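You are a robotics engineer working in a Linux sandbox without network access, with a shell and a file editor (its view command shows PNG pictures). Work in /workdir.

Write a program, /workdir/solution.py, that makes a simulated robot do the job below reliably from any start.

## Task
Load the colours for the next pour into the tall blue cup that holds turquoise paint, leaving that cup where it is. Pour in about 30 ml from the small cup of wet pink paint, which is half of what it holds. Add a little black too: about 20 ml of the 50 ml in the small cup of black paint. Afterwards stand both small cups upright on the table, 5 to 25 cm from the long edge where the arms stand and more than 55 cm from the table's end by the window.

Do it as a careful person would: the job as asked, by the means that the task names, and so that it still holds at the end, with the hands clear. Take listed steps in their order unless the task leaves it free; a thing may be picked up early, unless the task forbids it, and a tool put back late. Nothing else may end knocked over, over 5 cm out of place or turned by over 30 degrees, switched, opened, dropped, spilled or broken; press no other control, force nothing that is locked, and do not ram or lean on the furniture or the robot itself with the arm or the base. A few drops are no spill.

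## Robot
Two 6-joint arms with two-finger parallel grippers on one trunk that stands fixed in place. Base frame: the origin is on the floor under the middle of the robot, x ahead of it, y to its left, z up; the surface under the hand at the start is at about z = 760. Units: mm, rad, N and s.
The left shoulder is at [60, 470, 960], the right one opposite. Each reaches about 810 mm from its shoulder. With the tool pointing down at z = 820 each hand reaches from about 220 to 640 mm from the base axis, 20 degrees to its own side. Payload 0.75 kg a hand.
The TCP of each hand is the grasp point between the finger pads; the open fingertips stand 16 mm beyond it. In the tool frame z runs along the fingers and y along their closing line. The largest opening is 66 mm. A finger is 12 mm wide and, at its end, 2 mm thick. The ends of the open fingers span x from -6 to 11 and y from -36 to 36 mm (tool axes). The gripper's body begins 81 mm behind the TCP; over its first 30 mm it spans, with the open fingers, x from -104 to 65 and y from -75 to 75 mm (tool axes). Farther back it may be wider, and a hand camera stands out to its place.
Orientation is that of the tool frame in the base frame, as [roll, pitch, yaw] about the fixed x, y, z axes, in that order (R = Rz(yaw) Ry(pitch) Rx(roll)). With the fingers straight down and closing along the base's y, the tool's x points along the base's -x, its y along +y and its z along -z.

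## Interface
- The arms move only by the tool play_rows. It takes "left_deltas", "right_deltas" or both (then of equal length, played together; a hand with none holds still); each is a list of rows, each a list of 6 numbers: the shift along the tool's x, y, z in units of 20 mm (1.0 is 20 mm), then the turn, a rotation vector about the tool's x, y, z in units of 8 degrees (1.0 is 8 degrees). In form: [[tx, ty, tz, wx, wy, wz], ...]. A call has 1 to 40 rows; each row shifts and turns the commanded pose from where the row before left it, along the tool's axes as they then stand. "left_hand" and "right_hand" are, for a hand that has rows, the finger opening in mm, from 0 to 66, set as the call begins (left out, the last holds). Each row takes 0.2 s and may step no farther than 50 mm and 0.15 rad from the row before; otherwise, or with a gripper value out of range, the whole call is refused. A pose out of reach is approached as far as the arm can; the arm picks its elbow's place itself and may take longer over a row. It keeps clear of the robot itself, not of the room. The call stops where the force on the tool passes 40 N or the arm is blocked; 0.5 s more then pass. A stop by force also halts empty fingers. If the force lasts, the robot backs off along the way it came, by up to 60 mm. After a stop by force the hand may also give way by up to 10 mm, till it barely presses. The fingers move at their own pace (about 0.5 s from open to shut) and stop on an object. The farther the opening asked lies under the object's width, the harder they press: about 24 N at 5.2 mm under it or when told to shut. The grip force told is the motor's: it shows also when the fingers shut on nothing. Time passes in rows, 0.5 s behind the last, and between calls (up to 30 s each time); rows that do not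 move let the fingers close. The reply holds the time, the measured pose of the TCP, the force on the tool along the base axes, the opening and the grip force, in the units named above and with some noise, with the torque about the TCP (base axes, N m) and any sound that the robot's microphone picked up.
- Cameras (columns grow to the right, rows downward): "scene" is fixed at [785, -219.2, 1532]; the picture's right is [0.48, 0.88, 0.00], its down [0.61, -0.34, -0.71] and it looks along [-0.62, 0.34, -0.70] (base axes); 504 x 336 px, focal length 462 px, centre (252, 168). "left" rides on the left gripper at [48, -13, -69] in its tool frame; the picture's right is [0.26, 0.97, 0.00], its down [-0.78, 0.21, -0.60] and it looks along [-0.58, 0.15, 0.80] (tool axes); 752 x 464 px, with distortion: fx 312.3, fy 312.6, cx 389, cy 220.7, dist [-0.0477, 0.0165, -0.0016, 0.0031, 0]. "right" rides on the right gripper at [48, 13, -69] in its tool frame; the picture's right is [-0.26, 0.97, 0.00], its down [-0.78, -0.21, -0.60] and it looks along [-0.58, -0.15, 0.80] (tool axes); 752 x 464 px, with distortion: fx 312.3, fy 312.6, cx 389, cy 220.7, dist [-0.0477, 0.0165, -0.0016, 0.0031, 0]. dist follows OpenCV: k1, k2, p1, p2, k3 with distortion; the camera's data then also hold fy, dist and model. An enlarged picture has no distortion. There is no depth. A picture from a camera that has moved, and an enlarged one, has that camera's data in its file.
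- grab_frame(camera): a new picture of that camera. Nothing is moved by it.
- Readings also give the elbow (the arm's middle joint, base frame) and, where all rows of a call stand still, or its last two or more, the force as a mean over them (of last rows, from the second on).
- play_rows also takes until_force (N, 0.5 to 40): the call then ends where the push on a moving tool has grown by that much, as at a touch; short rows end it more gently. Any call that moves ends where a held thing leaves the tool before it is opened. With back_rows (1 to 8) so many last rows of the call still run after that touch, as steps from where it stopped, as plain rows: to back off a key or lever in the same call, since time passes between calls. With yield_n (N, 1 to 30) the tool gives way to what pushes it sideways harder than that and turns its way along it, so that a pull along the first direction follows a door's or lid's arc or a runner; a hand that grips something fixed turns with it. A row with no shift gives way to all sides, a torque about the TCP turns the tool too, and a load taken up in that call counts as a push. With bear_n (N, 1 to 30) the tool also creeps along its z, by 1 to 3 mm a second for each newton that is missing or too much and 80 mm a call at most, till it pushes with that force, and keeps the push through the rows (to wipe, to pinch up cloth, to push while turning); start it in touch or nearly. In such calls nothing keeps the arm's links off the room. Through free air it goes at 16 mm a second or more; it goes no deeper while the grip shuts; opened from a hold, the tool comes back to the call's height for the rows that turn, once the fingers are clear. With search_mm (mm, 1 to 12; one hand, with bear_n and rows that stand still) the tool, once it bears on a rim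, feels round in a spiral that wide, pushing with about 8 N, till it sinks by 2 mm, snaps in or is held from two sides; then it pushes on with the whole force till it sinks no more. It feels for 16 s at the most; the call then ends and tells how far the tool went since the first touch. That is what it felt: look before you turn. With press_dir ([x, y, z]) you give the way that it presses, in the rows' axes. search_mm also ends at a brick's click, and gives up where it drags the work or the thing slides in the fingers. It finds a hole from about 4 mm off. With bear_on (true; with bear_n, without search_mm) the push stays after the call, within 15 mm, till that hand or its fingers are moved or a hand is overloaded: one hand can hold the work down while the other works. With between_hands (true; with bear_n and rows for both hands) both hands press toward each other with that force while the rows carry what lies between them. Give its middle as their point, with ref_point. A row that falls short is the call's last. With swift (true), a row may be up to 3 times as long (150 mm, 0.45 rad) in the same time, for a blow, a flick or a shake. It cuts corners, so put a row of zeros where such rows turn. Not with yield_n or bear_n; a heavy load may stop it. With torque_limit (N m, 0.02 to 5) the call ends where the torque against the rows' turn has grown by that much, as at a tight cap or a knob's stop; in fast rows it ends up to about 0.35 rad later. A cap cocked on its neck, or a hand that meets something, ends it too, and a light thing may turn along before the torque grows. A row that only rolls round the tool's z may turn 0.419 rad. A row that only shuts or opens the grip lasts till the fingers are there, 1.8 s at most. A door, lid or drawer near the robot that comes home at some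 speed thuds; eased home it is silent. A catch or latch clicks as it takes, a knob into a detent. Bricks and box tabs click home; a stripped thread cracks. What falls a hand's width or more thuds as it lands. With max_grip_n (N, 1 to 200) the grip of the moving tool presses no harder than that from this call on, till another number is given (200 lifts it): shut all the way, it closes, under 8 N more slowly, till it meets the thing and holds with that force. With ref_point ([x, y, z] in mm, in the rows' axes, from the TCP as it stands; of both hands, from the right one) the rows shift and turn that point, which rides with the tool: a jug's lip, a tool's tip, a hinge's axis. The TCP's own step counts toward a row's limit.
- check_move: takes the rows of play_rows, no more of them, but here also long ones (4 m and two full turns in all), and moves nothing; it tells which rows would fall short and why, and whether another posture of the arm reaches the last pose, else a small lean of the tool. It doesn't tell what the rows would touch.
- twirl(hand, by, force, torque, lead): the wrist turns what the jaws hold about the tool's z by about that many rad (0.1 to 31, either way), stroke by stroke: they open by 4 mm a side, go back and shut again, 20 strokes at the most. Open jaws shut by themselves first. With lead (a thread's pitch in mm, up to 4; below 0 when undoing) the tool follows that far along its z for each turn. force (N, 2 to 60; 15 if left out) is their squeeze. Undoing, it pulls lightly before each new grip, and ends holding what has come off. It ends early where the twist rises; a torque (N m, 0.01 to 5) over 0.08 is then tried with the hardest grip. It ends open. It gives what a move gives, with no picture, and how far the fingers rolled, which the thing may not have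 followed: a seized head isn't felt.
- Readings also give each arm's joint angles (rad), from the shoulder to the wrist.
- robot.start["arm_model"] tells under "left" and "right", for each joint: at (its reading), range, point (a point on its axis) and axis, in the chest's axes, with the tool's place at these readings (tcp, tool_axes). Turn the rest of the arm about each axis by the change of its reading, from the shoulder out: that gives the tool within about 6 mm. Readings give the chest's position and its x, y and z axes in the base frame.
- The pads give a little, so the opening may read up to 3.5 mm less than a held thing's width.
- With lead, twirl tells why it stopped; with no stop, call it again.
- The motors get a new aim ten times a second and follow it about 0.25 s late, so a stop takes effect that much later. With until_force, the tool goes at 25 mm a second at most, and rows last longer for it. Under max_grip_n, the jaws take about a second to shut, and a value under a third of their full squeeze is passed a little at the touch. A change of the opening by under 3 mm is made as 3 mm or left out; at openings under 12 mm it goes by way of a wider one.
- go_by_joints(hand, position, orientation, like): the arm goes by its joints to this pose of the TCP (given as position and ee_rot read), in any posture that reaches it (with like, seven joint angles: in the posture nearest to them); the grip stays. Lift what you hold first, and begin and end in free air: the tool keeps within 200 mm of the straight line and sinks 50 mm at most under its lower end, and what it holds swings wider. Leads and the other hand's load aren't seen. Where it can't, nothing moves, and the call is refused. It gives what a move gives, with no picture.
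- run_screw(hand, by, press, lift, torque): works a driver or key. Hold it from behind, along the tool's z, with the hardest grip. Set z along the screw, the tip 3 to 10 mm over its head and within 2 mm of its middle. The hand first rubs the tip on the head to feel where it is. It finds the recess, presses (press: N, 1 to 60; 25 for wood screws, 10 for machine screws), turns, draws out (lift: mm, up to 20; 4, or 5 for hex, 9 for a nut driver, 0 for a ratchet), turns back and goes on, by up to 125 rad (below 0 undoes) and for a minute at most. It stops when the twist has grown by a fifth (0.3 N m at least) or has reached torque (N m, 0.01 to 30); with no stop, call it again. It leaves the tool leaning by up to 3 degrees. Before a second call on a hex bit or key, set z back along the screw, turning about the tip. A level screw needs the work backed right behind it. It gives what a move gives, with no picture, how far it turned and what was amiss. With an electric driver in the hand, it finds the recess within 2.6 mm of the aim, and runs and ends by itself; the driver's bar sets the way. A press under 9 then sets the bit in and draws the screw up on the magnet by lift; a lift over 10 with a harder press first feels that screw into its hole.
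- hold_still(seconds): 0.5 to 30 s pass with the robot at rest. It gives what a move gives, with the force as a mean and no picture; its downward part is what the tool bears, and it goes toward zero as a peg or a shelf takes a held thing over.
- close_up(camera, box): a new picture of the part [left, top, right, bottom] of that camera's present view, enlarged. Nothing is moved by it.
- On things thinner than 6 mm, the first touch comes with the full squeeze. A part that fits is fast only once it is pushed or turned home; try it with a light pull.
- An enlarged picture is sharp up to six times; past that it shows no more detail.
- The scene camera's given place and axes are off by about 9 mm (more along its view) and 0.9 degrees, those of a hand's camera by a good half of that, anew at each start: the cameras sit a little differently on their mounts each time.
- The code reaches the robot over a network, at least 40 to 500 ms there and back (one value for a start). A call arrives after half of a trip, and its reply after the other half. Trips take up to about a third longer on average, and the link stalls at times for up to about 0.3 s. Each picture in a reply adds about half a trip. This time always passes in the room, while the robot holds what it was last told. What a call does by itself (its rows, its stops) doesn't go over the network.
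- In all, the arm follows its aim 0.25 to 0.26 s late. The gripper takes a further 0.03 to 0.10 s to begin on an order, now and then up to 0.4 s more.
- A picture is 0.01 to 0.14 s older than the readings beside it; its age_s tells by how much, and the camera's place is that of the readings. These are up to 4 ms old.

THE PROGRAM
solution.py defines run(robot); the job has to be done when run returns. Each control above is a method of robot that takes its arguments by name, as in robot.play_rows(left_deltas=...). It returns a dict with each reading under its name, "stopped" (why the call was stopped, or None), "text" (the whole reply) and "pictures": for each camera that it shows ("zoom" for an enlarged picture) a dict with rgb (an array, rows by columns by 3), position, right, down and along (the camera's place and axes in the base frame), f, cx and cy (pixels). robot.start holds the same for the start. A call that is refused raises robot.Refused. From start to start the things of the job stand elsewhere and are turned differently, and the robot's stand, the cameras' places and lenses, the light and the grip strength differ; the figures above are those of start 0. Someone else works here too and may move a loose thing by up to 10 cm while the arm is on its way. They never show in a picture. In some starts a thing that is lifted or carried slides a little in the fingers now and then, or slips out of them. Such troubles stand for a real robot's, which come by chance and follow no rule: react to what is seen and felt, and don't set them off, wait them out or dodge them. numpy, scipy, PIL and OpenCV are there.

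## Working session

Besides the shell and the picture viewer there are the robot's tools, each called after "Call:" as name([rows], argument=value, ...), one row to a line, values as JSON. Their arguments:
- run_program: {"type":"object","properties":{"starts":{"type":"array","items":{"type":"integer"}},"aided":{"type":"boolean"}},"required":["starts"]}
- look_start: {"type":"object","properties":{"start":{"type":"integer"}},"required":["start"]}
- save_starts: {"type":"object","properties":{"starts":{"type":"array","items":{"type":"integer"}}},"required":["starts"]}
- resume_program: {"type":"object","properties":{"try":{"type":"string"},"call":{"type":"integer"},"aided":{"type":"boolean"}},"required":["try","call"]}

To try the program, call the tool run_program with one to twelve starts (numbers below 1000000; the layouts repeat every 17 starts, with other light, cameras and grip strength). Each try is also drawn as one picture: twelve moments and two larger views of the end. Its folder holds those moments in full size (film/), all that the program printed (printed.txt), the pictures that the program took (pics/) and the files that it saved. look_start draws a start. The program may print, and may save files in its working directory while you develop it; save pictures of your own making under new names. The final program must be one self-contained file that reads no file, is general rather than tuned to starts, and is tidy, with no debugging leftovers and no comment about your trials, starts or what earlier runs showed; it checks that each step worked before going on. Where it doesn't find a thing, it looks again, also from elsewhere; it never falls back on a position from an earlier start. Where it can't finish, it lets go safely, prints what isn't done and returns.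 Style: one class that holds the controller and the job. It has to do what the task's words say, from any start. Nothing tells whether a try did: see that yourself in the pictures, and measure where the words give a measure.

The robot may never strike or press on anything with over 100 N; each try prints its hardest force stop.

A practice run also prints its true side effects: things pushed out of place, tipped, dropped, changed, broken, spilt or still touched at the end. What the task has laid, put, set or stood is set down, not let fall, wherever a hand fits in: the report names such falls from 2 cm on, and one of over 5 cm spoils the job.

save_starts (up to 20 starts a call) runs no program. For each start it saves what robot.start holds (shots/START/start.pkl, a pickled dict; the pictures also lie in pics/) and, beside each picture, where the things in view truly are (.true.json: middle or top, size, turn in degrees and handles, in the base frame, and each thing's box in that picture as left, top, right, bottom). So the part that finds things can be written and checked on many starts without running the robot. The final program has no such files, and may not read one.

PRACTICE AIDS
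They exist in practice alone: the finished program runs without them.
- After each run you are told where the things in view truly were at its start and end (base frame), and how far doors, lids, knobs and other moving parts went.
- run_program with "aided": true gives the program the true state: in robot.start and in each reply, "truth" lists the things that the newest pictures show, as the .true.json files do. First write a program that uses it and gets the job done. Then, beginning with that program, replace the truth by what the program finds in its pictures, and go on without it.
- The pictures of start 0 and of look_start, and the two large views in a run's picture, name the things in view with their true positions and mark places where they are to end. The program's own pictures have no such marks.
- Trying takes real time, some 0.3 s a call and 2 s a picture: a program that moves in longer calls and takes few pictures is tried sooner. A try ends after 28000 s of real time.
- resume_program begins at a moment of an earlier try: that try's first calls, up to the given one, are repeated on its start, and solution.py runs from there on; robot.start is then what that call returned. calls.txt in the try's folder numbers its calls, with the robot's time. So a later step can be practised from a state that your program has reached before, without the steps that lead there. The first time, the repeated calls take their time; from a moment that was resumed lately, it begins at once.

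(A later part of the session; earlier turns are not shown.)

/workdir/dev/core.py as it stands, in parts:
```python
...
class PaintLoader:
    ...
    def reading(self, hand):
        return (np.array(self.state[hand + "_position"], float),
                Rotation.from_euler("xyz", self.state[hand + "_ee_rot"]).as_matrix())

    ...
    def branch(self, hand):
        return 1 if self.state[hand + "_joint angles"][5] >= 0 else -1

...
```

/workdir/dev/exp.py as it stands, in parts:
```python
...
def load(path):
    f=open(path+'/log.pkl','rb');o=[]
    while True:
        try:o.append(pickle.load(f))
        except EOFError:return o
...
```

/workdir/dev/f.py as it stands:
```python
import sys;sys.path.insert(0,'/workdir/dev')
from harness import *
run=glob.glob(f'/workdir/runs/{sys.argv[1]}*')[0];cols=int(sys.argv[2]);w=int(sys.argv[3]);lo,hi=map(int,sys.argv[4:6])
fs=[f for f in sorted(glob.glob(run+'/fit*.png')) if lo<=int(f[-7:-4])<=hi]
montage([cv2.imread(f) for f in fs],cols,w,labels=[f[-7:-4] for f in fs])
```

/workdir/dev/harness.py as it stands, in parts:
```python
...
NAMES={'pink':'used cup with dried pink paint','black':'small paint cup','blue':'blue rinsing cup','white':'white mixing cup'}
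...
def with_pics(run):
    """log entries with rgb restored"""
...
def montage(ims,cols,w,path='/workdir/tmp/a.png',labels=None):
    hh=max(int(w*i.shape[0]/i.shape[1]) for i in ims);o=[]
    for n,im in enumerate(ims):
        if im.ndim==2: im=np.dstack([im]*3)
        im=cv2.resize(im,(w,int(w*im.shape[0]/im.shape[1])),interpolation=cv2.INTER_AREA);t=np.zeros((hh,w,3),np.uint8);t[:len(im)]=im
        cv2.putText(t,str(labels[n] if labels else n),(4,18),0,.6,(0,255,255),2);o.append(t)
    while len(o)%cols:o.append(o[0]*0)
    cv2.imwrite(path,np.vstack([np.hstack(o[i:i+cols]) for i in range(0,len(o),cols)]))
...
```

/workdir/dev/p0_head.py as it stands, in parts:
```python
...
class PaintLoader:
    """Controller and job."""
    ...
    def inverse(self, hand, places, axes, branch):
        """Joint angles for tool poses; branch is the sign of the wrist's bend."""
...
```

View /workdir/tmp/a.png

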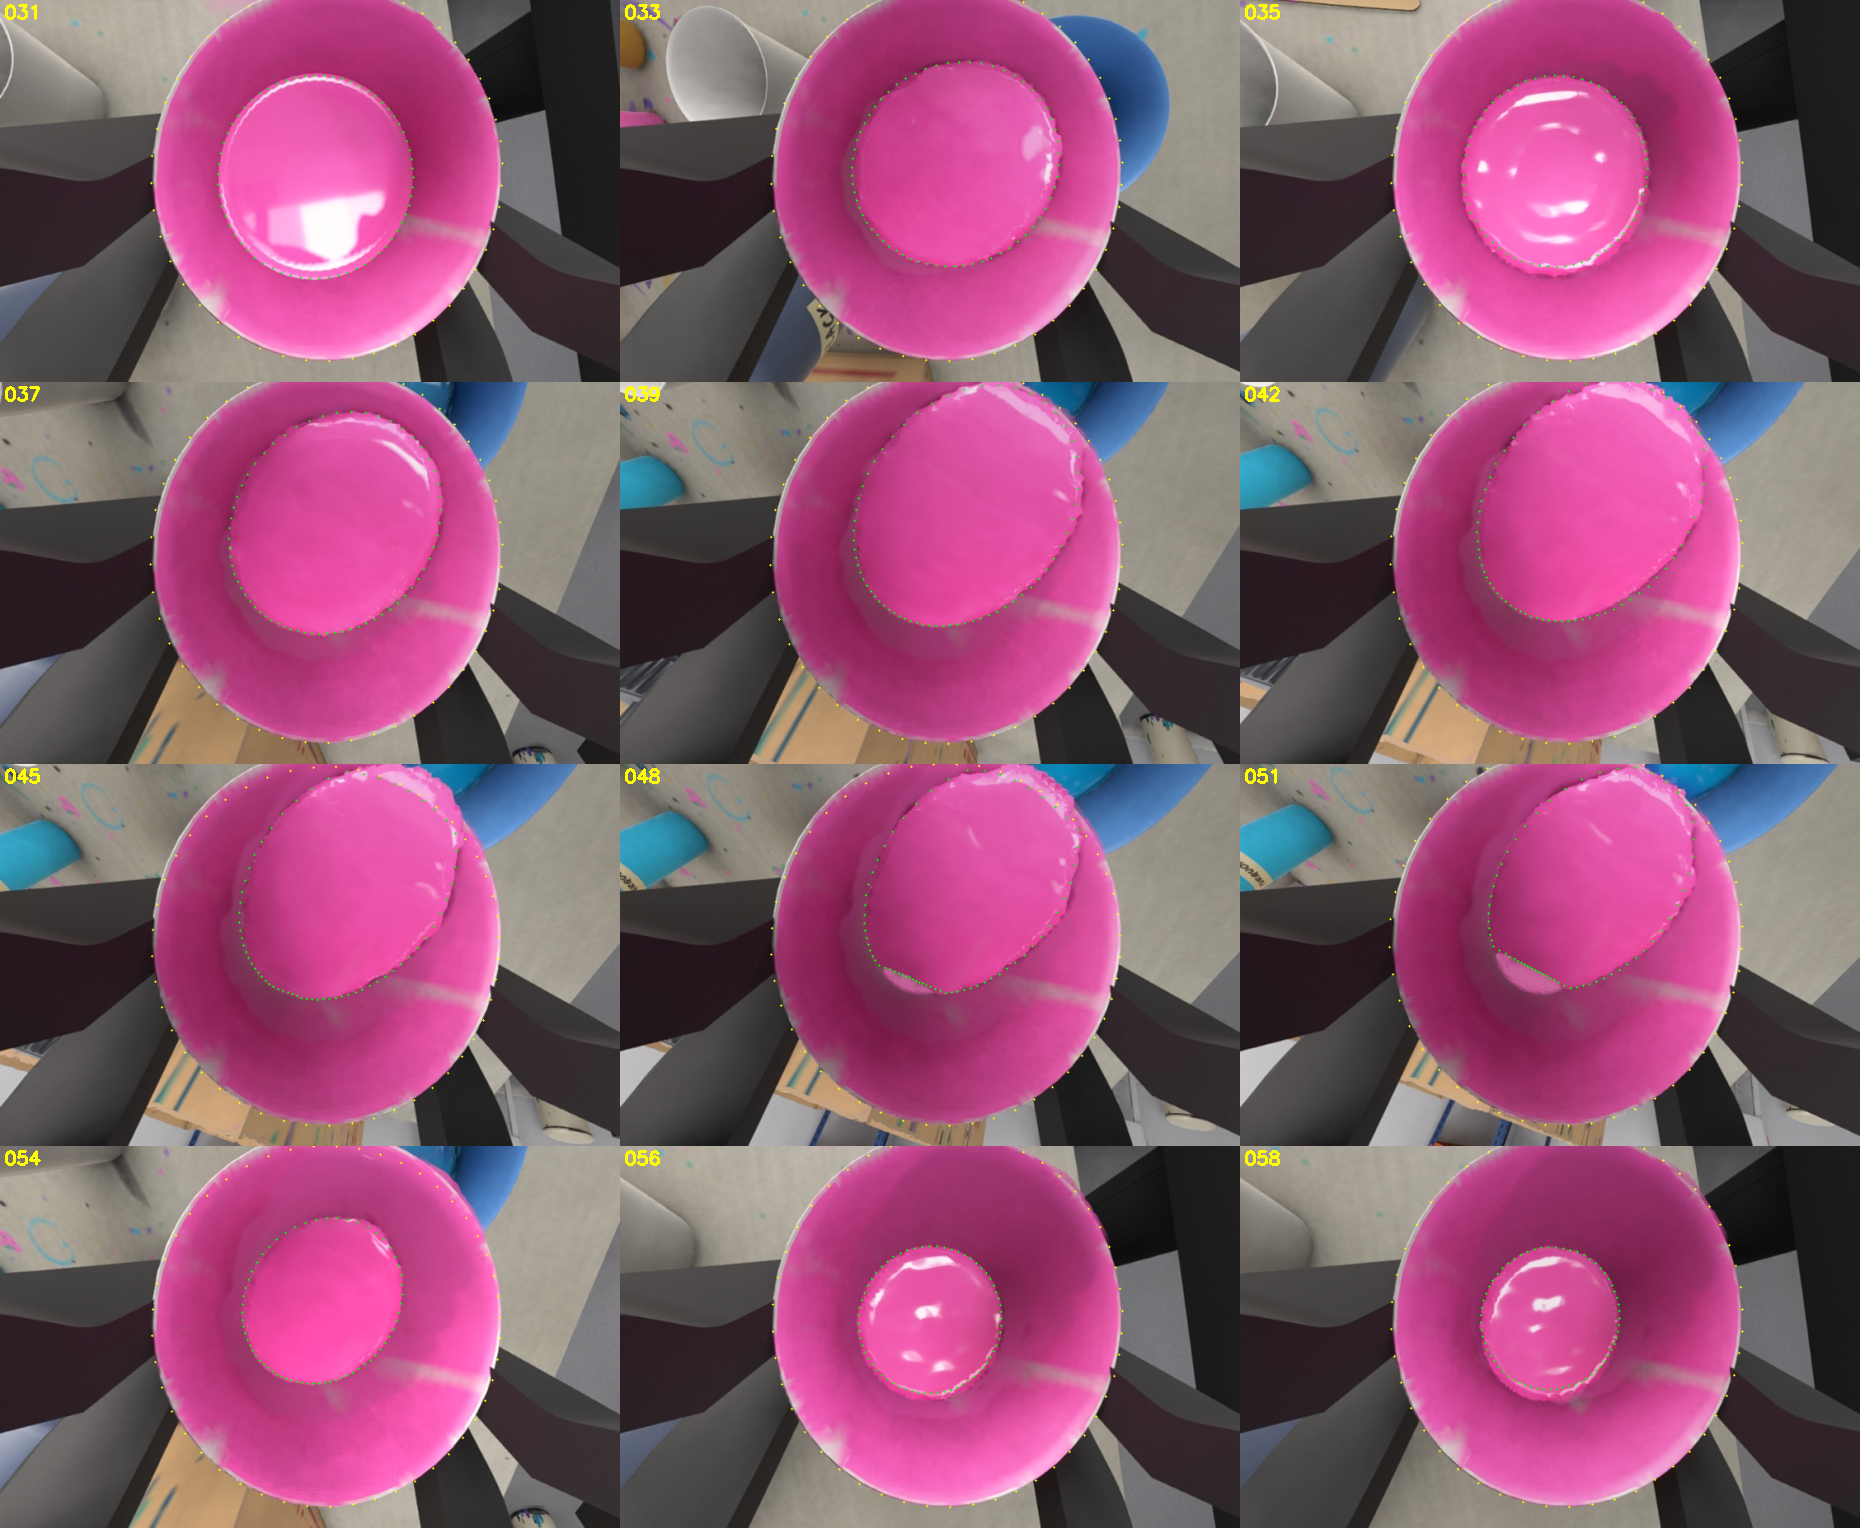

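```bash
cd /workdir; python dev/f.py 010 3 620 80 130; cp tmp/a.png tmp/b.png; python - <<'E'
import sys;sys.path.insert(0,'dev')
from harness import *
np.set_printoptions(precision=1,suppress=True,linewidth=200)
L=with_pics('010');ims=[];lab=[]
for n,nm,kw,d in L:
    if 15<=n<=30 or 68<=n<=85: print(n,nm,{k:v for k,v in kw.items() if 'deltas' not in k and k not in('like','orientation')},d.get('left_position'),d.get('left_width'),d.get('left_ft_force'),[(t['centre'],t['tilt']) for t in d.get('truth',[]) if t['name']==NAMES['pink' if n<60 else 'black']])
    if n and 'pictures' in d and (nm=='close_up' or n in (18,20,28,67,71,73,83,122)):
        ims.append(list(d['pictures'].values())[0]['rgb'][...,::-1].copy());lab.append(n)
montage(ims,5,380,labels=lab)
E
```

```text
15 go_by_joints {'hand': 'right', 'position': [280.0, -470.2, 1110.0]} [281.8, 469.3, 1105.1] 65.9 [5.7, -0.3, 2.6] [([337.0, 358.0, 790.0], 0)]
16 go_by_joints {'hand': 'left', 'position': [327.8972654551602, 384.33431451761334, 1062.2295233610346]} [327.1, 384.9, 1061.6] 65.9 [-0.6, -1.0, 3.5] [([337.0, 358.0, 790.0], 0)]
17 play_rows {} [328.2, 384.7, 942.4] 65.9 [1.6, 1.5, 5.9] [([337.0, 358.0, 790.0], 0)]
18 grab_frame {'camera': 'left'} None None None [([337.0, 358.0, 790.0], 0)]
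19 play_rows {} [350.7, 375.5, 859.8] 65.9 [-9.8, 0.5, 4.0] [([337.0, 358.0, 790.0], 0)]
20 grab_frame {'camera': 'left'} None None None [([337.0, 358.0, 790.0], 0)]
21 play_rows {} [358.7, 383.7, 803.3] 65.9 [-9.3, -1.7, 4.9] [([337.0, 358.0, 790.0], 0)]
22 play_rows {} [358.1, 383.8, 802.1] 65.9 [5.8, 0.3, 1.7] [([337.0, 358.0, 790.0], 0)]
23 play_rows {} [352.5, 383.9, 800.1] 65.9 [9.8, 1.3, -5.9] [([337.0, 358.0, 790.0], 0)]
24 play_rows {} [356.7, 384.4, 802.6] 65.9 [-5.8, -0.6, -4.9] [([337.0, 358.0, 790.0], 0)]
25 play_rows {} [345.4, 358.9, 795.9] 65.9 [11.1, 0.8, -7.5] [([337.0, 358.0, 790.0], 0)]
26 play_rows {} [345.5, 358.6, 798.3] 65.9 [11.3, -1.6, -8.8] [([337.0, 358.0, 790.0], 0)]
27 play_rows {'left_hand': 0.0, 'max_grip_n': 10.0} [345.4, 359.5, 798.4] 51.0 [10.1, 0.5, -2.5] [([338.0, 358.0, 790.0], 0)]
28 grab_frame {'camera': 'left'} None None None [([338.0, 358.0, 790.0], 0)]
29 play_rows {} [347.3, 359.5, 944.2] 51.0 [-0.8, -0.4, -9.1] [([342.0, 358.0, 935.0], 1)]
30 play_rows {} [477.9, 135.0, 943.5] 49.4 [-18.0, 8.8, -2.5] [([475.0, 132.0, 938.0], 2)]
68 play_rows {} [385.7, 370.6, 1064.4] 65.5 [0.3, 0.5, -7.3] [([337.0, -91.0, 788.0], 0)]
69 go_by_joints {'hand': 'left', 'position': [337.4388241101601, -50.17063193880806, 1063.2561120646103]} [337.1, -47.2, 1053.4] 65.5 [-10.0, 16.9, -7.0] [([337.0, -91.0, 788.0], 0)]
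70 play_rows {} [353.4, -74.9, 942.0] 65.5 [3.7, -2.8, 6.1] [([337.0, -91.0, 788.0], 0)]
71 grab_frame {'camera': 'left'} None None None [([337.0, -91.0, 788.0], 0)]
72 play_rows {} [336.4, -64.3, 852.2] 65.5 [2.9, -2.0, 5.7] [([337.0, -91.0, 788.0], 0)]
73 grab_frame {'camera': 'left'} None None None [([337.0, -91.0, 788.0], 0)]
74 play_rows {} [344.8, -53.4, 794.8] 65.5 [1.0, -3.1, 4.1] [([337.0, -91.0, 788.0], 0)]
75 play_rows {} [346.3, -56.5, 799.0] 65.5 [-10.3, 11.3, 4.1] [([337.0, -91.0, 788.0], 0)]
76 play_rows {} [345.8, -55.2, 797.2] 65.5 [6.1, -7.1, -0.2] [([337.0, -91.0, 788.0], 0)]
77 play_rows {} [343.2, -81.0, 792.5] 65.5 [-9.3, 14.9, 4.8] [([337.0, -91.0, 788.0], 0)]
78 play_rows {} [344.9, -82.9, 794.5] 65.5 [-8.7, 13.7, 4.4] [([337.0, -91.0, 788.0], 0)]
79 play_rows {} [346.0, -82.8, 793.7] 65.5 [5.7, -7.3, 0.8] [([337.0, -91.0, 788.0], 0)]
80 play_rows {} [345.0, -79.5, 790.1] 65.5 [4.7, -9.2, -1.5] [([337.0, -91.0, 788.0], 0)]
81 play_rows {} [346.2, -80.1, 792.1] 65.5 [-4.9, 7.7, -1.6] [([337.0, -91.0, 788.0], 0)]
82 play_rows {'left_hand': 0.0, 'max_grip_n': 10.0} [345.9, -81.5, 793.9] 44.1 [-1.8, 2.2, -0.3] [([337.0, -91.0, 789.0], 2)]
83 grab_frame {'camera': 'left'} None None None [([337.0, -91.0, 789.0], 2)]
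84 play_rows {} [346.1, -76.1, 926.4] 44.1 [-1.2, -0.5, -8.8] [([339.0, -87.0, 921.0], 2)]
85 play_rows {} [456.7, 147.4, 942.8] 44.1 [-3.2, 0.1, -5.3] [([451.0, 138.0, 937.0], 2)]
```

View /workdir/tmp/b.png

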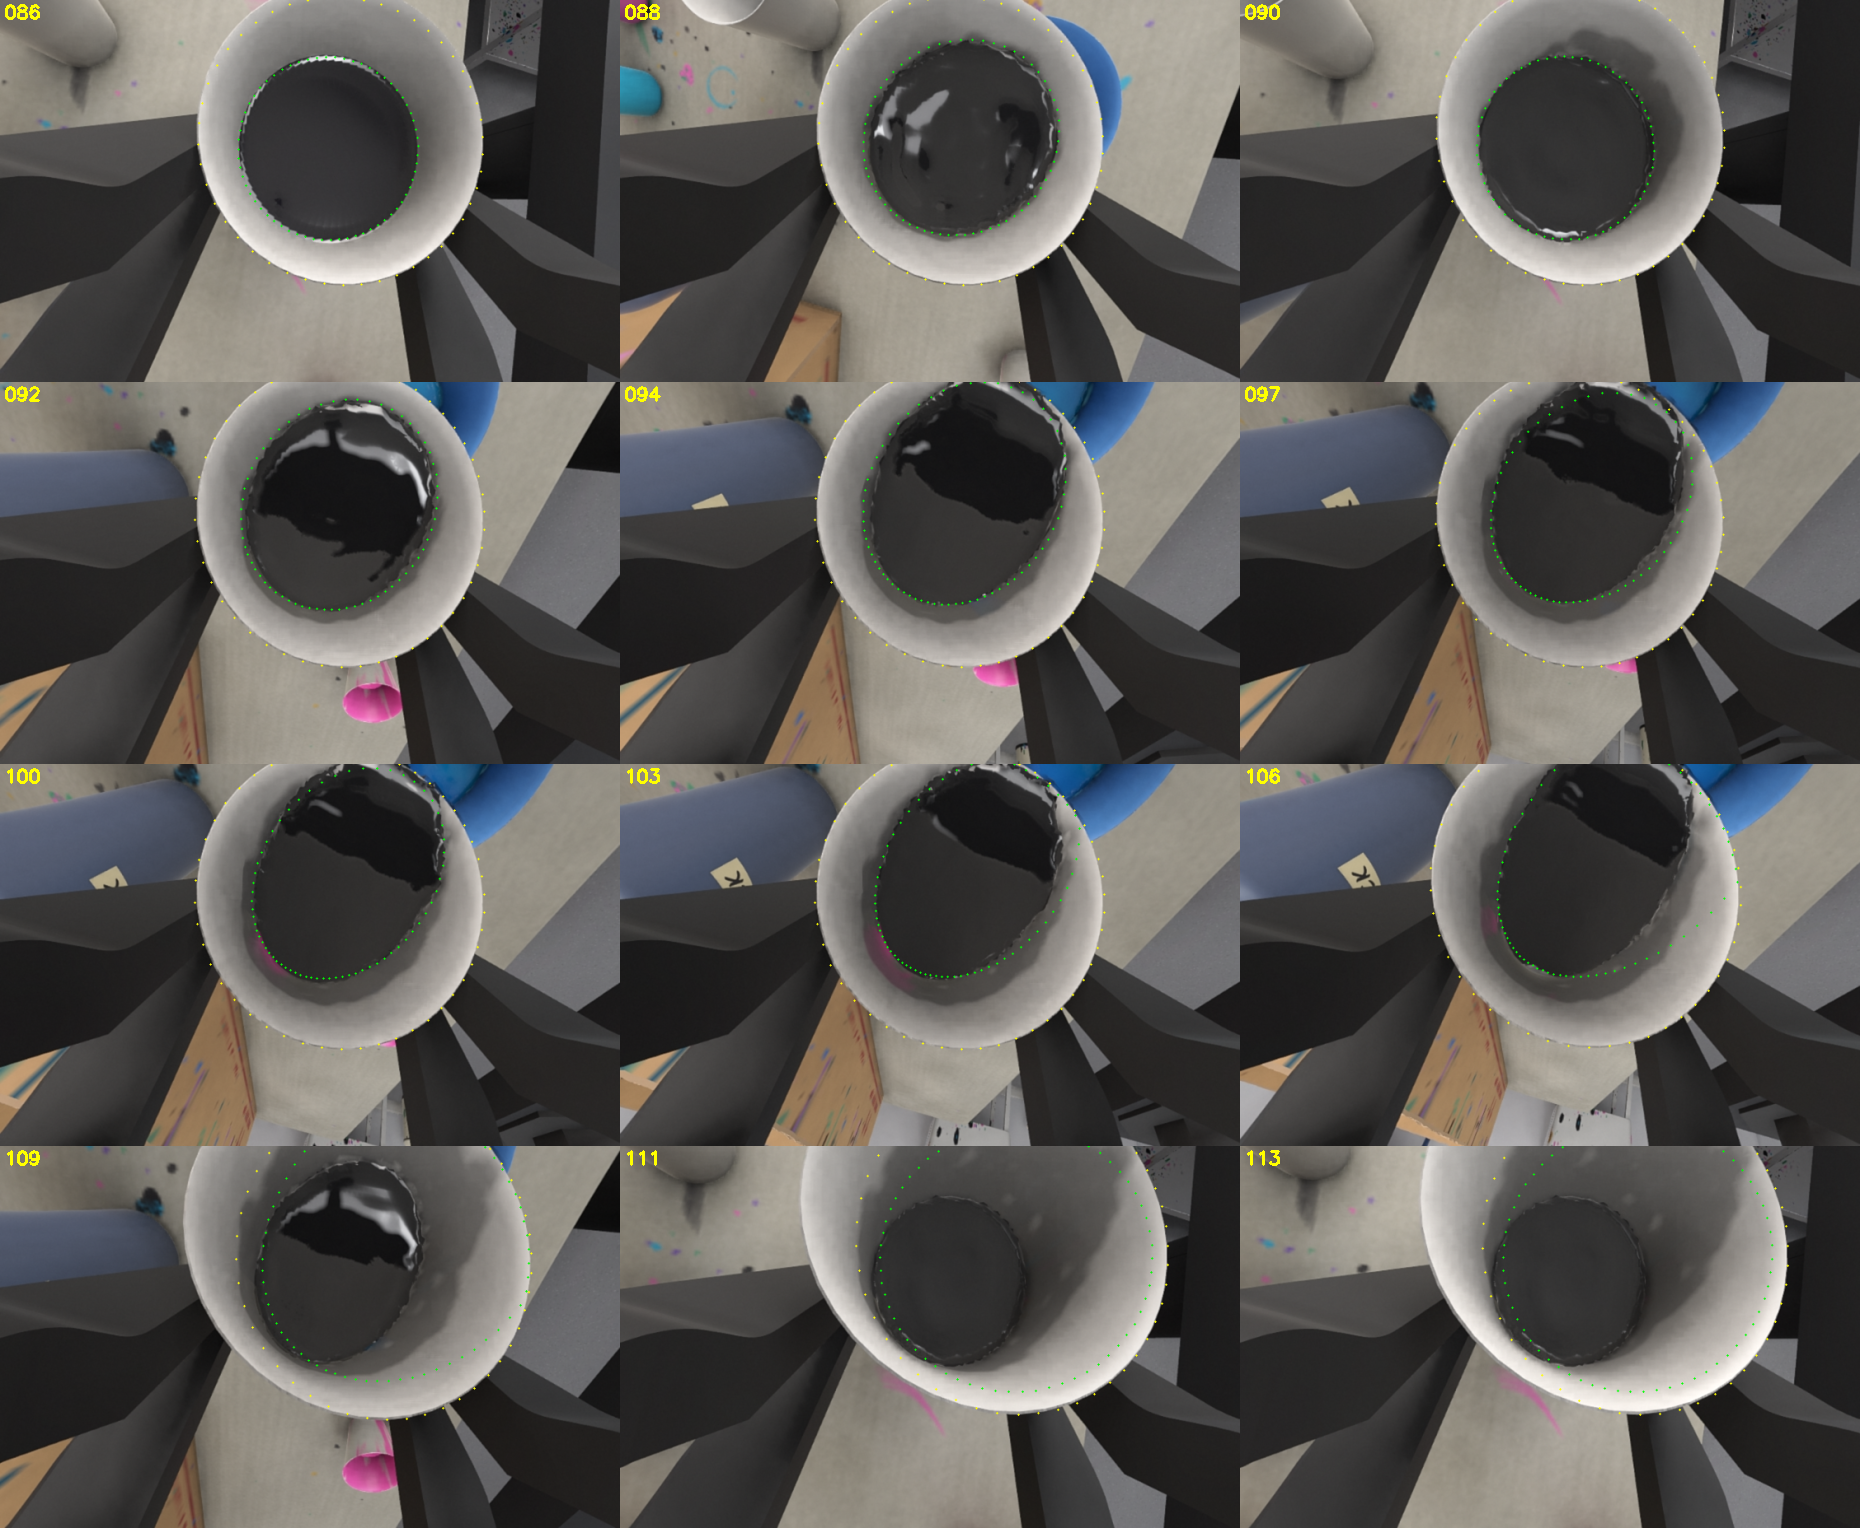

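View /workdir/tmp/a.png

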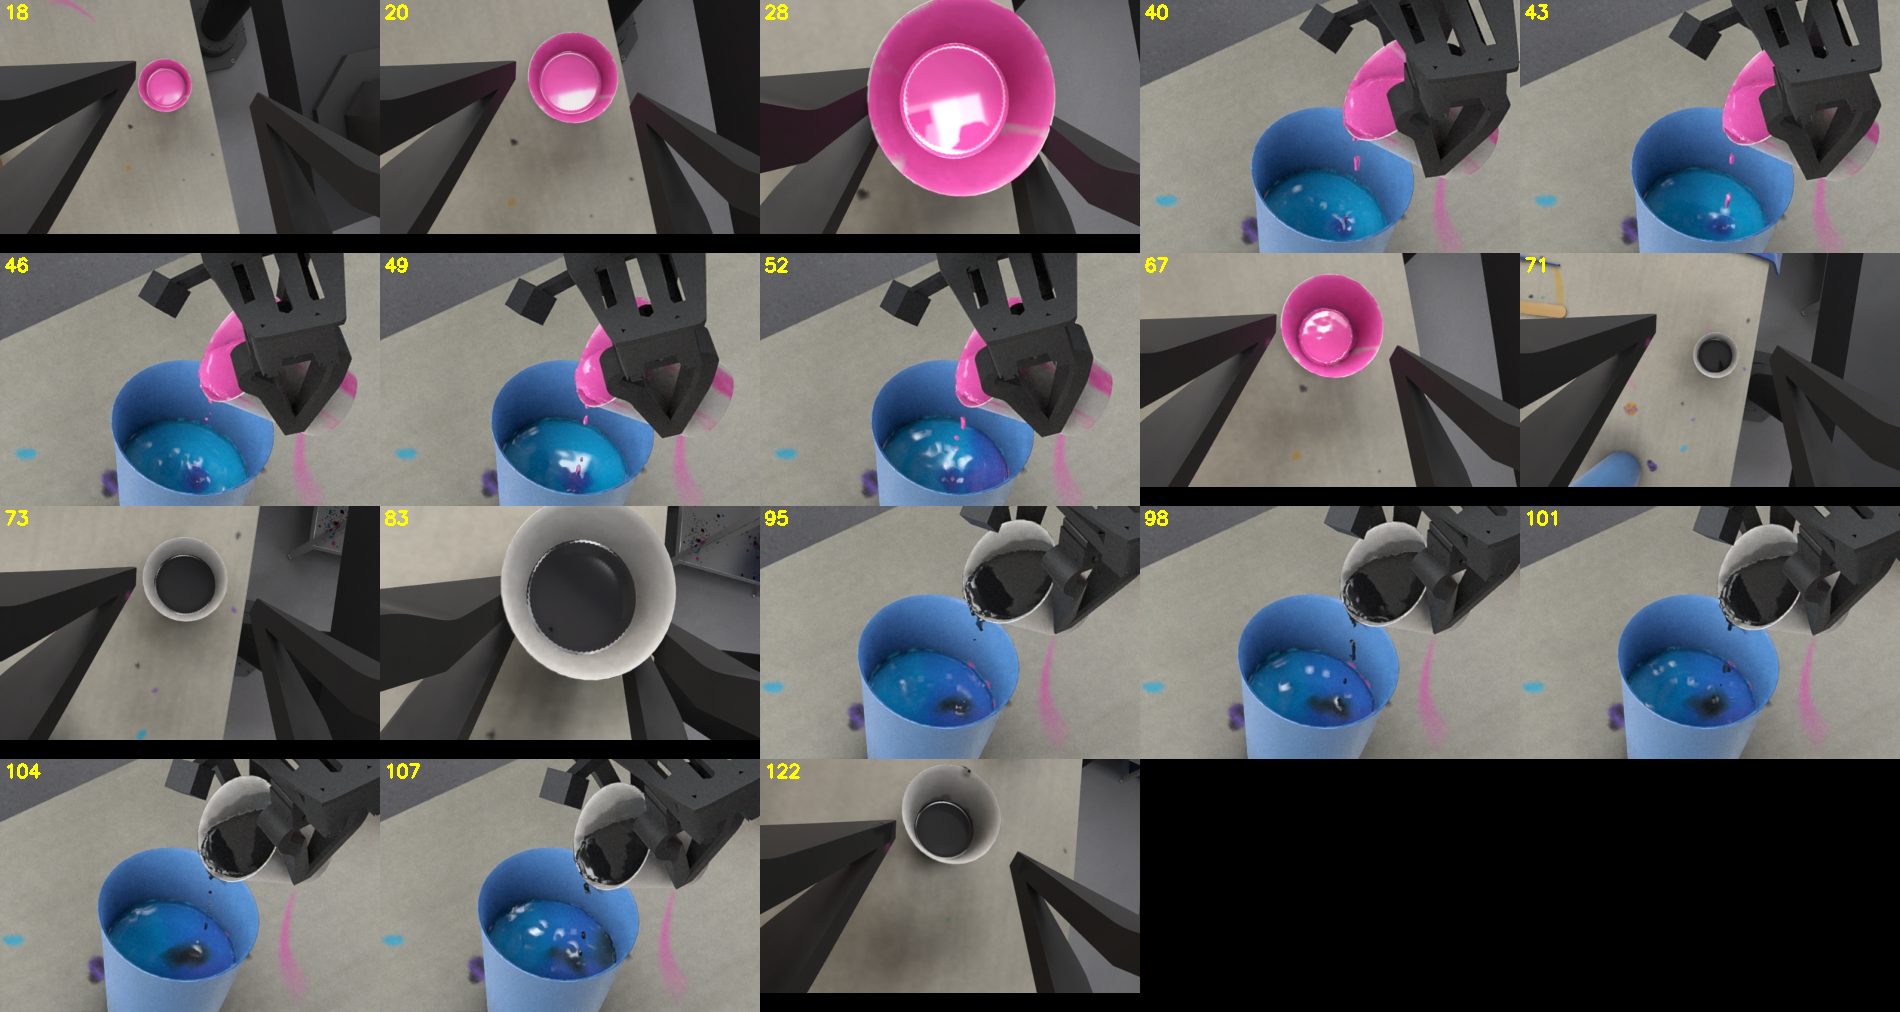

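```bash
cd /workdir; cat > dev/fric.py <<'E'
import sys;sys.path.insert(0,'/workdir/dev')
from harness import *
np.set_printoptions(precision=0,suppress=True,linewidth=220,formatter={'float':lambda x:'%5.0f'%x})
def data(run):
    L=load(run);j=PaintLoader(SimpleNamespace(start=L[0][3]));cmd={h:j.reading(h) for h in ('left','right')};out=[]
    for n,nm,kw,d in L[1:]:
        if nm not in ('go_by_joints','play_rows'): continue
        h=kw.get('hand') or ('left' if 'left_deltas' in kw else 'right');q0=j.inverse(h,*j.reading(h),j.branch(h));j.state.update(d);br=j.branch(h)
        Q=[j.inverse(h,*cmd[h],br)]
        if nm=='go_by_joints': cmd[h]=(np.array(kw['position']),Rotation.from_euler('xyz',kw['orientation']).as_matrix());Q.append(j.inverse(h,*cmd[h],br))
        else:
            p,R=cmd[h]
            for r in kw[h+'_deltas']:
                p=p+R@np.array(r[:3])*20;R=R@Rotation.from_rotvec(np.radians(8*np.array(r[3:]))).as_matrix();Q.append(j.inverse(h,p,R,br))
            cmd[h]=(p,R)
        if d['stopped'] or 'out of reach' in d['text']: cmd[h]=j.reading(h)
        out.append(SimpleNamespace(n=n,name=nm,hand=h,Q=np.array(Q),q0=q0,q=j.inverse(h,*j.reading(h),br),width=d[h+'_width'],raw=d[h+'_joint angles'],j=j))
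    return out
if __name__=='__main__':
  for o in data(glob.glob(f'/workdir/runs/{sys.argv[1]}*')[0]):
    print('%3d'%o.n,o.name[0],o.hand[0],'%2d'%len(o.Q),'lead',1000*(o.Q[-1]-o.q),'moved',1000*(o.q-o.q0),'last cmd',1000*(o.Q[-1]-o.Q[-2]),'q',np.degrees(o.q))
E
python dev/fric.py 010
```

```text
  1 g r  2 lead [   -4   -28     5    -2    -3    -6] moved [-1071  -862   943     2   -67 -1067] last cmd [-1075  -889   948     1   -70 -1073] q [    0   -24   105     0   100     0]
  2 g l  2 lead [   -4     1   -17     0     0    -4] moved [ -827   232  -216     0    -9  -844] last cmd [ -831   231  -232    -1   -10  -848] q [  -72     4    76    -0   101   -73]
  4 p l  7 lead [    0   -19    -4    -0     3     0] moved [    7     7    -2   -14    -7  -602] last cmd [    1    -2     2    -1    -1   -60] q [  -71     5    76    -1   100  -107]
  6 p l 11 lead [   -3   -32    -3    -1    -1     3] moved [  -12    -1     6    29     8  1200] last cmd [   -1    -1     1     1    -1    67] q [  -72     5    76     1   101   -38]
  8 g l  2 lead [    6   -21     3    -1    -2     5] moved [ 1252  -505   504   -15    -5   667] last cmd [ 1262  -495   509   -14    -6   669] q [   -0   -24   105     0   100    -0]
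  9 g r  2 lead [    3   -16     1     3     5     0] moved [  598  -225   136    -4    71   582] last cmd [  602  -220   140    -0    81   585] q [   34   -37   113    -0   105    34]
 11 p r  7 lead [    5   -15    -0    -4    -2    -1] moved [    5    -6     3    -4     2  -599] last cmd [    1    -1     0    -1    -1   -60] q [   35   -37   113    -0   105    -1]
 13 p r 11 lead [   -1     0    -9     1    -5     4] moved [  -16    -1    -2    14     1  1193] last cmd [   -1     0    -0     1    -0    66] q [   34   -38   113     0   105    68]
 15 g r  2 lead [   -4     5   -14    -2    -3    -3] moved [ -584   205  -124    -6   -76 -1176] last cmd [ -587   210  -130    -8   -74 -1184] q [    0   -26   106     0   100     0]
 16 g l  2 lead [    4     1     0   -10    -0    -4] moved [   88   295    14  -576   -15 -1087] last cmd [   90   313    18  -586   -16 -1092] q [    5    -8   106   -33    99   -62]
 17 p l  8 lead [    3    -1     4    -6    -5     6] moved [    5   144   266   -10  -339   220] last cmd [    0    18    17    -4   -29    19] q [    5     1   121   -34    80   -50]
 19 p l  9 lead [   -1     1    -9    -5    -1     7] moved [  -33   238    17   -61  -230   136] last cmd [   -2    19    -6    -5   -15    10] q [    3    14   122   -37    67   -42]
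 21 p l  8 lead [    4    -1    -7    -8    -6     4] moved [   33   205   -47   -35   -59   114] last cmd [    3    17    -5    -3    -4     8] q [    5    26   120   -39    63   -35]
 22 p l  3 lead [    1   -11     4    -4    -3    -1] moved [    2     1     6    -6    -7    -4] last cmd [   -0    -4     7    -1    -2    -4] q [    5    26   120   -39    63   -36]
 23 p l  3 lead [   -3   -19    -4     2     9     1] moved [   -0     0    14     4    -2     0] last cmd [   -2    -4     2     4     4     1] q [    5    26   121   -39    63   -36]
 24 p l  3 lead [   -5   -23   -10    -4     5     2] moved [   -0    -1   -15     5     9    -1] last cmd [   -1    -2    -7    -0     3     0] q [    5    26   120   -39    63   -36]
 25 p l  7 lead [   -3   -34     5    -7    -2    -3] moved [  -72    -1    46   -58   -54    -4] last cmd [   -7    -1     5    -6    -5    -1] q [    1    26   123   -42    60   -36]
 26 p l  3 lead [    0   -35     5    -4    -2     1] moved [    2    -9     5    -6    -0    -5] last cmd [    2    -5     3    -1    -0    -0] q [    1    25   123   -42    60   -36]
 27 p l  8 lead [   -1   -32     3    -5     0    -1] moved [    2    -3     2     2    -3     2] last cmd [    0     0     0     0     0     0] q [    1    25   123   -42    60   -36]
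 29 p l 15 lead [   -2   -36   -11     4     6    -5] moved [   -1  -353  -114   107   363  -311] last cmd [   -0   -10    -8     2    15   -11] q [    1     5   117   -36    81   -54]
 30 p l 16 lead [   -6    -2   -21     2     3    -8] moved [ -454   537  -844   -89   -50  -560] last cmd [  -11    28   -50     3     8   -24] q [  -25    36    68   -41    78   -86]
 32 p l 11 lead [   -6   -49     1     1    -7    -0] moved [ -116   -86   107   292  -343    -5] last cmd [   -8   -12    16    23   -28    -5] q [  -31    31    74   -25    58   -86]
 34 p l  9 lead [    3   -10   -10   -10    -0     1] moved [   93   163  -229  -286   364   -49] last cmd [    6    12   -15   -20    23    -7] q [  -26    40    61   -41    79   -89]
 36 p l 14 lead [   -6   -45   -15     8     1    -9] moved [ -184  -145   166   650  -152  -244] last cmd [  -13     1    -2    38     4   -20] q [  -37    32    71    -4    71  -103]
 38 p l  9 lead [   -4   -10   -11     6    -2    -4] moved [  -70   -10   -16   196    25  -110] last cmd [   -5     3    -1    14     2    -7] q [  -41    31    70     8    72  -109]
 41 p l  5 lead [   -5    -5   -11     5     4    -4] moved [  -25     6     8    74    -0   -37] last cmd [   -5     2    -2    12     3    -7] q [  -42    32    70    12    72  -111]
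 44 p l  4 lead [   -5    -6   -17     9     7    -2] moved [  -21    10    -5    52     7   -30] last cmd [   -5     2    -1    14     3    -8] q [  -43    32    70    15    72  -113]
 47 p l  5 lead [   -4    -9   -11     6     0    -5] moved [  -25    17   -16    62    21   -30] last cmd [   -4     2    -0    10     2    -5] q [  -45    33    69    18    74  -115]
 50 p l  4 lead [   -3    -7    -8     4     5     1] moved [  -13     1     6    35     1   -24] last cmd [   -3     4    -2     9     3    -5] q [  -45    33    69    20    74  -116]
 53 p l  8 lead [    6   -45    -1    -7    -3     7] moved [  152   -22    26  -414   -53   227] last cmd [   13    -1     2   -37    -2    19] q [  -37    32    71    -3    71  -103]
 55 p l 12 lead [    2    -5    -2   -10     5     3] moved [  203    54    48  -675    65   353] last cmd [    8     7     3   -32     7    16] q [  -25    35    74   -42    74   -83]
 60 p l 15 lead [    6   -31     3    -2     3     7] moved [  454  -424   642    94   109   465] last cmd [   24   -10    14     9     9    20] q [    1    11   110   -37    81   -56]
 61 p l 11 lead [    5    -5     7    -7    -1     3] moved [    2   257    94   -78  -282   241] last cmd [    0    17     1    -6   -14    14] q [    1    25   116   -41    64   -43]
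 63 p l  4 lead [   -1    -6     0    -3     2    -1] moved [   -0    42    13   -22   -36    34] last cmd [   -1    10     1    -4    -8     7] q [    1    28   117   -42    62   -41]
 64 p l  7 lead [   -5    -0   -11    -8    -5     9] moved [    0    36   -14    -7   -22    20] last cmd [   -0     4    -1    -1    -3     2] q [    1    30   116   -43    61   -39]
 65 p l  5 lead [   -4    -1   -10    -8    -2     8] moved [   -1     0    -2     0    -3     2] last cmd [    0     0     0     0     0     0] q [    1    30   116   -43    61   -39]
 66 p l 13 lead [   -4   -39    -7    -1     1     1] moved [   55  -113   -57    90   170  -107] last cmd [   -1    -9    -2     2     8    -7] q [    4    23   112   -38    71   -45]
 68 p l 13 lead [   -3   -23   -21    -6    10     1] moved [  -19  -353  -317    24   507  -403] last cmd [   -0    -5   -27    -4    26   -19] q [    3     3    94   -36   100   -69]
 69 g l  2 lead [   -3    -5   -16     1    -6    -7] moved [-1012   402  -568   225  -639 -1239] last cmd [-1013   420  -562   232  -655 -1247] q [  -55    26    62   -23    63  -140]
 70 p l  8 lead [   -2    -5    -2    -5    -3     7] moved [   -5   159   114   -89  -272   147] last cmd [   -0    17     2    -9   -19    13] q [  -55    35    68   -29    47  -131]
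 72 p l  9 lead [   -4   -11     8    -8    -9     2] moved [  -15    60   212  -165  -232   218] last cmd [   -1     6    12   -16   -15    19] q [  -56    39    80   -38    34  -119]
 74 p l  8 lead [    5    -5     3   -12    -1    10] moved [   59   108    67  -420   -54   416] last cmd [    5    11     3   -35     4    36] q [  -53    45    84   -62    31   -95]
 75 p l  3 lead [    4   -11    -4   -17     0    18] moved [    2     1   -15     0    12    -2] last cmd [    0    -2    -8    -2     5     3] q [  -53    45    83   -62    32   -95]
 76 p l  3 lead [    1   -19    -0    -6    -0     3] moved [    0    -1    10   -16    -7    23] last cmd [   -1    -4     6    -2    -4     4] q [  -53    45    84   -63    31   -94]
 77 p l  7 lead [   -3    -6   -18    11    -0   -12] moved [  -33    67  -122    85    14  -124] last cmd [   -3     7   -13    10     2   -13] q [  -54    49    77   -58    32  -101]
 78 p l  3 lead [    0   -16    -5    -4    -9     6] moved [   -1     2   -13    21     1   -24] last cmd [    1    -4     0     3    -4    -3] q [  -54    49    76   -57    32  -102]
 79 p l  3 lead [    4   -24     8   -12    -6    13] moved [   -0     0     4    -8   -10    10] last cmd [    2    -4     7    -8    -4     9] q [  -54    49    76   -57    32  -101]
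 80 p l  3 lead [    2   -28     2     4     5    -8] moved [    4     0    15   -23     0    28] last cmd [    1    -2     4    -4     5     4] q [  -54    49    77   -59    32  -100]
 81 p l  3 lead [   -2   -31   -13    -4     4     2] moved [   -0    -1    -9    25     5   -32] last cmd [   -2    -2    -7     8     2   -11] q [  -54    49    77   -57    32  -102]
 82 p l  8 lead [   -1   -30    -8    -5     1     4] moved [   -1    -0    -5     1     4    -2] last cmd [    0     0     0     0     0     0] q [  -54    49    77   -57    32  -102]
 84 p l 14 lead [    3   -54    -5    -6    -6     3] moved [    7  -224   -76   310   227  -380] last cmd [    0    -7    -8    10    12   -14] q [  -54    36    72   -39    45  -124]
 85 p l 16 lead [    6   -31    -8    -1     2     6] moved [  516  -216   324  -168   250   559] last cmd [   21    12    -8     4    15    14] q [  -24    24    91   -49    59   -92]
 87 p l 10 lead [   -4   -45     5     5   -11    -3] moved [ -134   -35   -34   469  -218  -243] last cmd [  -11    -7     6    43   -17   -23] q [  -32    22    89   -22    47  -105]
 89 p l  9 lead [    4    -8   -13    -9     6     3] moved [  129   101   -68  -447   241   201] last cmd [    8     8    -4   -27    18     8] q [  -25    27    85   -48    61   -94]
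 91 p l 13 lead [   -5    -7   -15     7     2    -8] moved [ -166   -23  -108   679    93  -438] last cmd [  -12     6   -14    37    16   -23] q [  -34    26    79    -9    66  -119]
 93 p l  9 lead [   -6    -6   -17     7     9    -4] moved [  -66    38   -76   186    89  -115] last cmd [   -5     3    -6    13     7    -7] q [  -38    28    74     2    71  -126]
 96 p l  5 lead [   -4   -10   -10     6     5    -2] moved [  -28    24   -40    70    49   -34] last cmd [   -5     4    -6    11     8    -6] q [  -40    30    72     6    74  -128]
 99 p l  4 lead [   -4   -10   -10     6     4    -1] moved [  -21    21   -33    48    37   -25] last cmd [   -5     5    -7    12     8    -6] q [  -41    31    70     8    76  -129]
102 p l  4 lead [   -4    -6   -16    11     5    -6] moved [  -17    10   -12    43    30   -15] last cmd [   -5     8   -10    12    10    -6] q [  -42    31    69    11    78  -130]
105 p l  4 lead [   -3   -14    -6     2    -0     1] moved [  -15    23   -30    44    29   -20] last cmd [   -4     4    -5     8     7    -3] q [  -43    33    68    13    79  -131]
108 p l  8 lead [    4   -47     4    -0    -4     2] moved [  153   -99   202  -396  -244   218] last cmd [   13    -6    15   -38   -17    24] q [  -34    27    79    -9    65  -119]
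110 p l 11 lead [    4    -8     9   -17     1     7] moved [  195     0   191  -703  -117   527] last cmd [    8     6     9   -42     8    33] q [  -23    27    90   -49    59   -88]
115 p l 21 lead [    7    -5    -6     0     2    12] moved [  799  -116   129   214   488   540] last cmd [   21     8   -13     9    15    12] q [   23    20    98   -37    87   -57]
116 p l 11 lead [    5    -3     0    -6    -1     5] moved [    6   237    86   -40  -251   212] last cmd [    0    16     1    -3   -12    11] q [   24    34   103   -40    72   -45]
118 p l  5 lead [    2    -6    -3    -6    -3     9] moved [    0    44    -1    -8   -28    17] last cmd [   -0     7    -2    -1    -5     3] q [   24    36   103   -40    71   -44]
119 p l  7 lead [    0    -7    -5    -7    -4    13] moved [   -1    38   -13    -7   -27    23] last cmd [   -0     4    -1    -1    -3     3] q [   23    39   102   -40    69   -43]
120 p l  5 lead [   -1    -7    -5   -13    -9    -3] moved [    2     1    -1     6     5    16] last cmd [    0     0     0     0     0     0] q [   24    39   102   -40    70   -42]
121 p l 13 lead [   -0   -41     3    -2     6     4] moved [   46  -100   -40    59   140   -96] last cmd [   -1    -8    -1     1     7    -6] q [   26    33    99   -37    78   -48]
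123 p l 13 lead [    3   -33   -14    -9     7     1] moved [  -19  -330  -289   -15   467  -366] last cmd [   -0    -5   -26    -5    25   -20] q [   25    14    83   -38   104   -69]
124 g l  2 lead [   -3   -19     1     2    -3     6] moved [ -435  -670   387   654   -68  1190] last cmd [ -441  -656   402   666   -78  1195] q [    0   -24   105    -0   100    -0]
```

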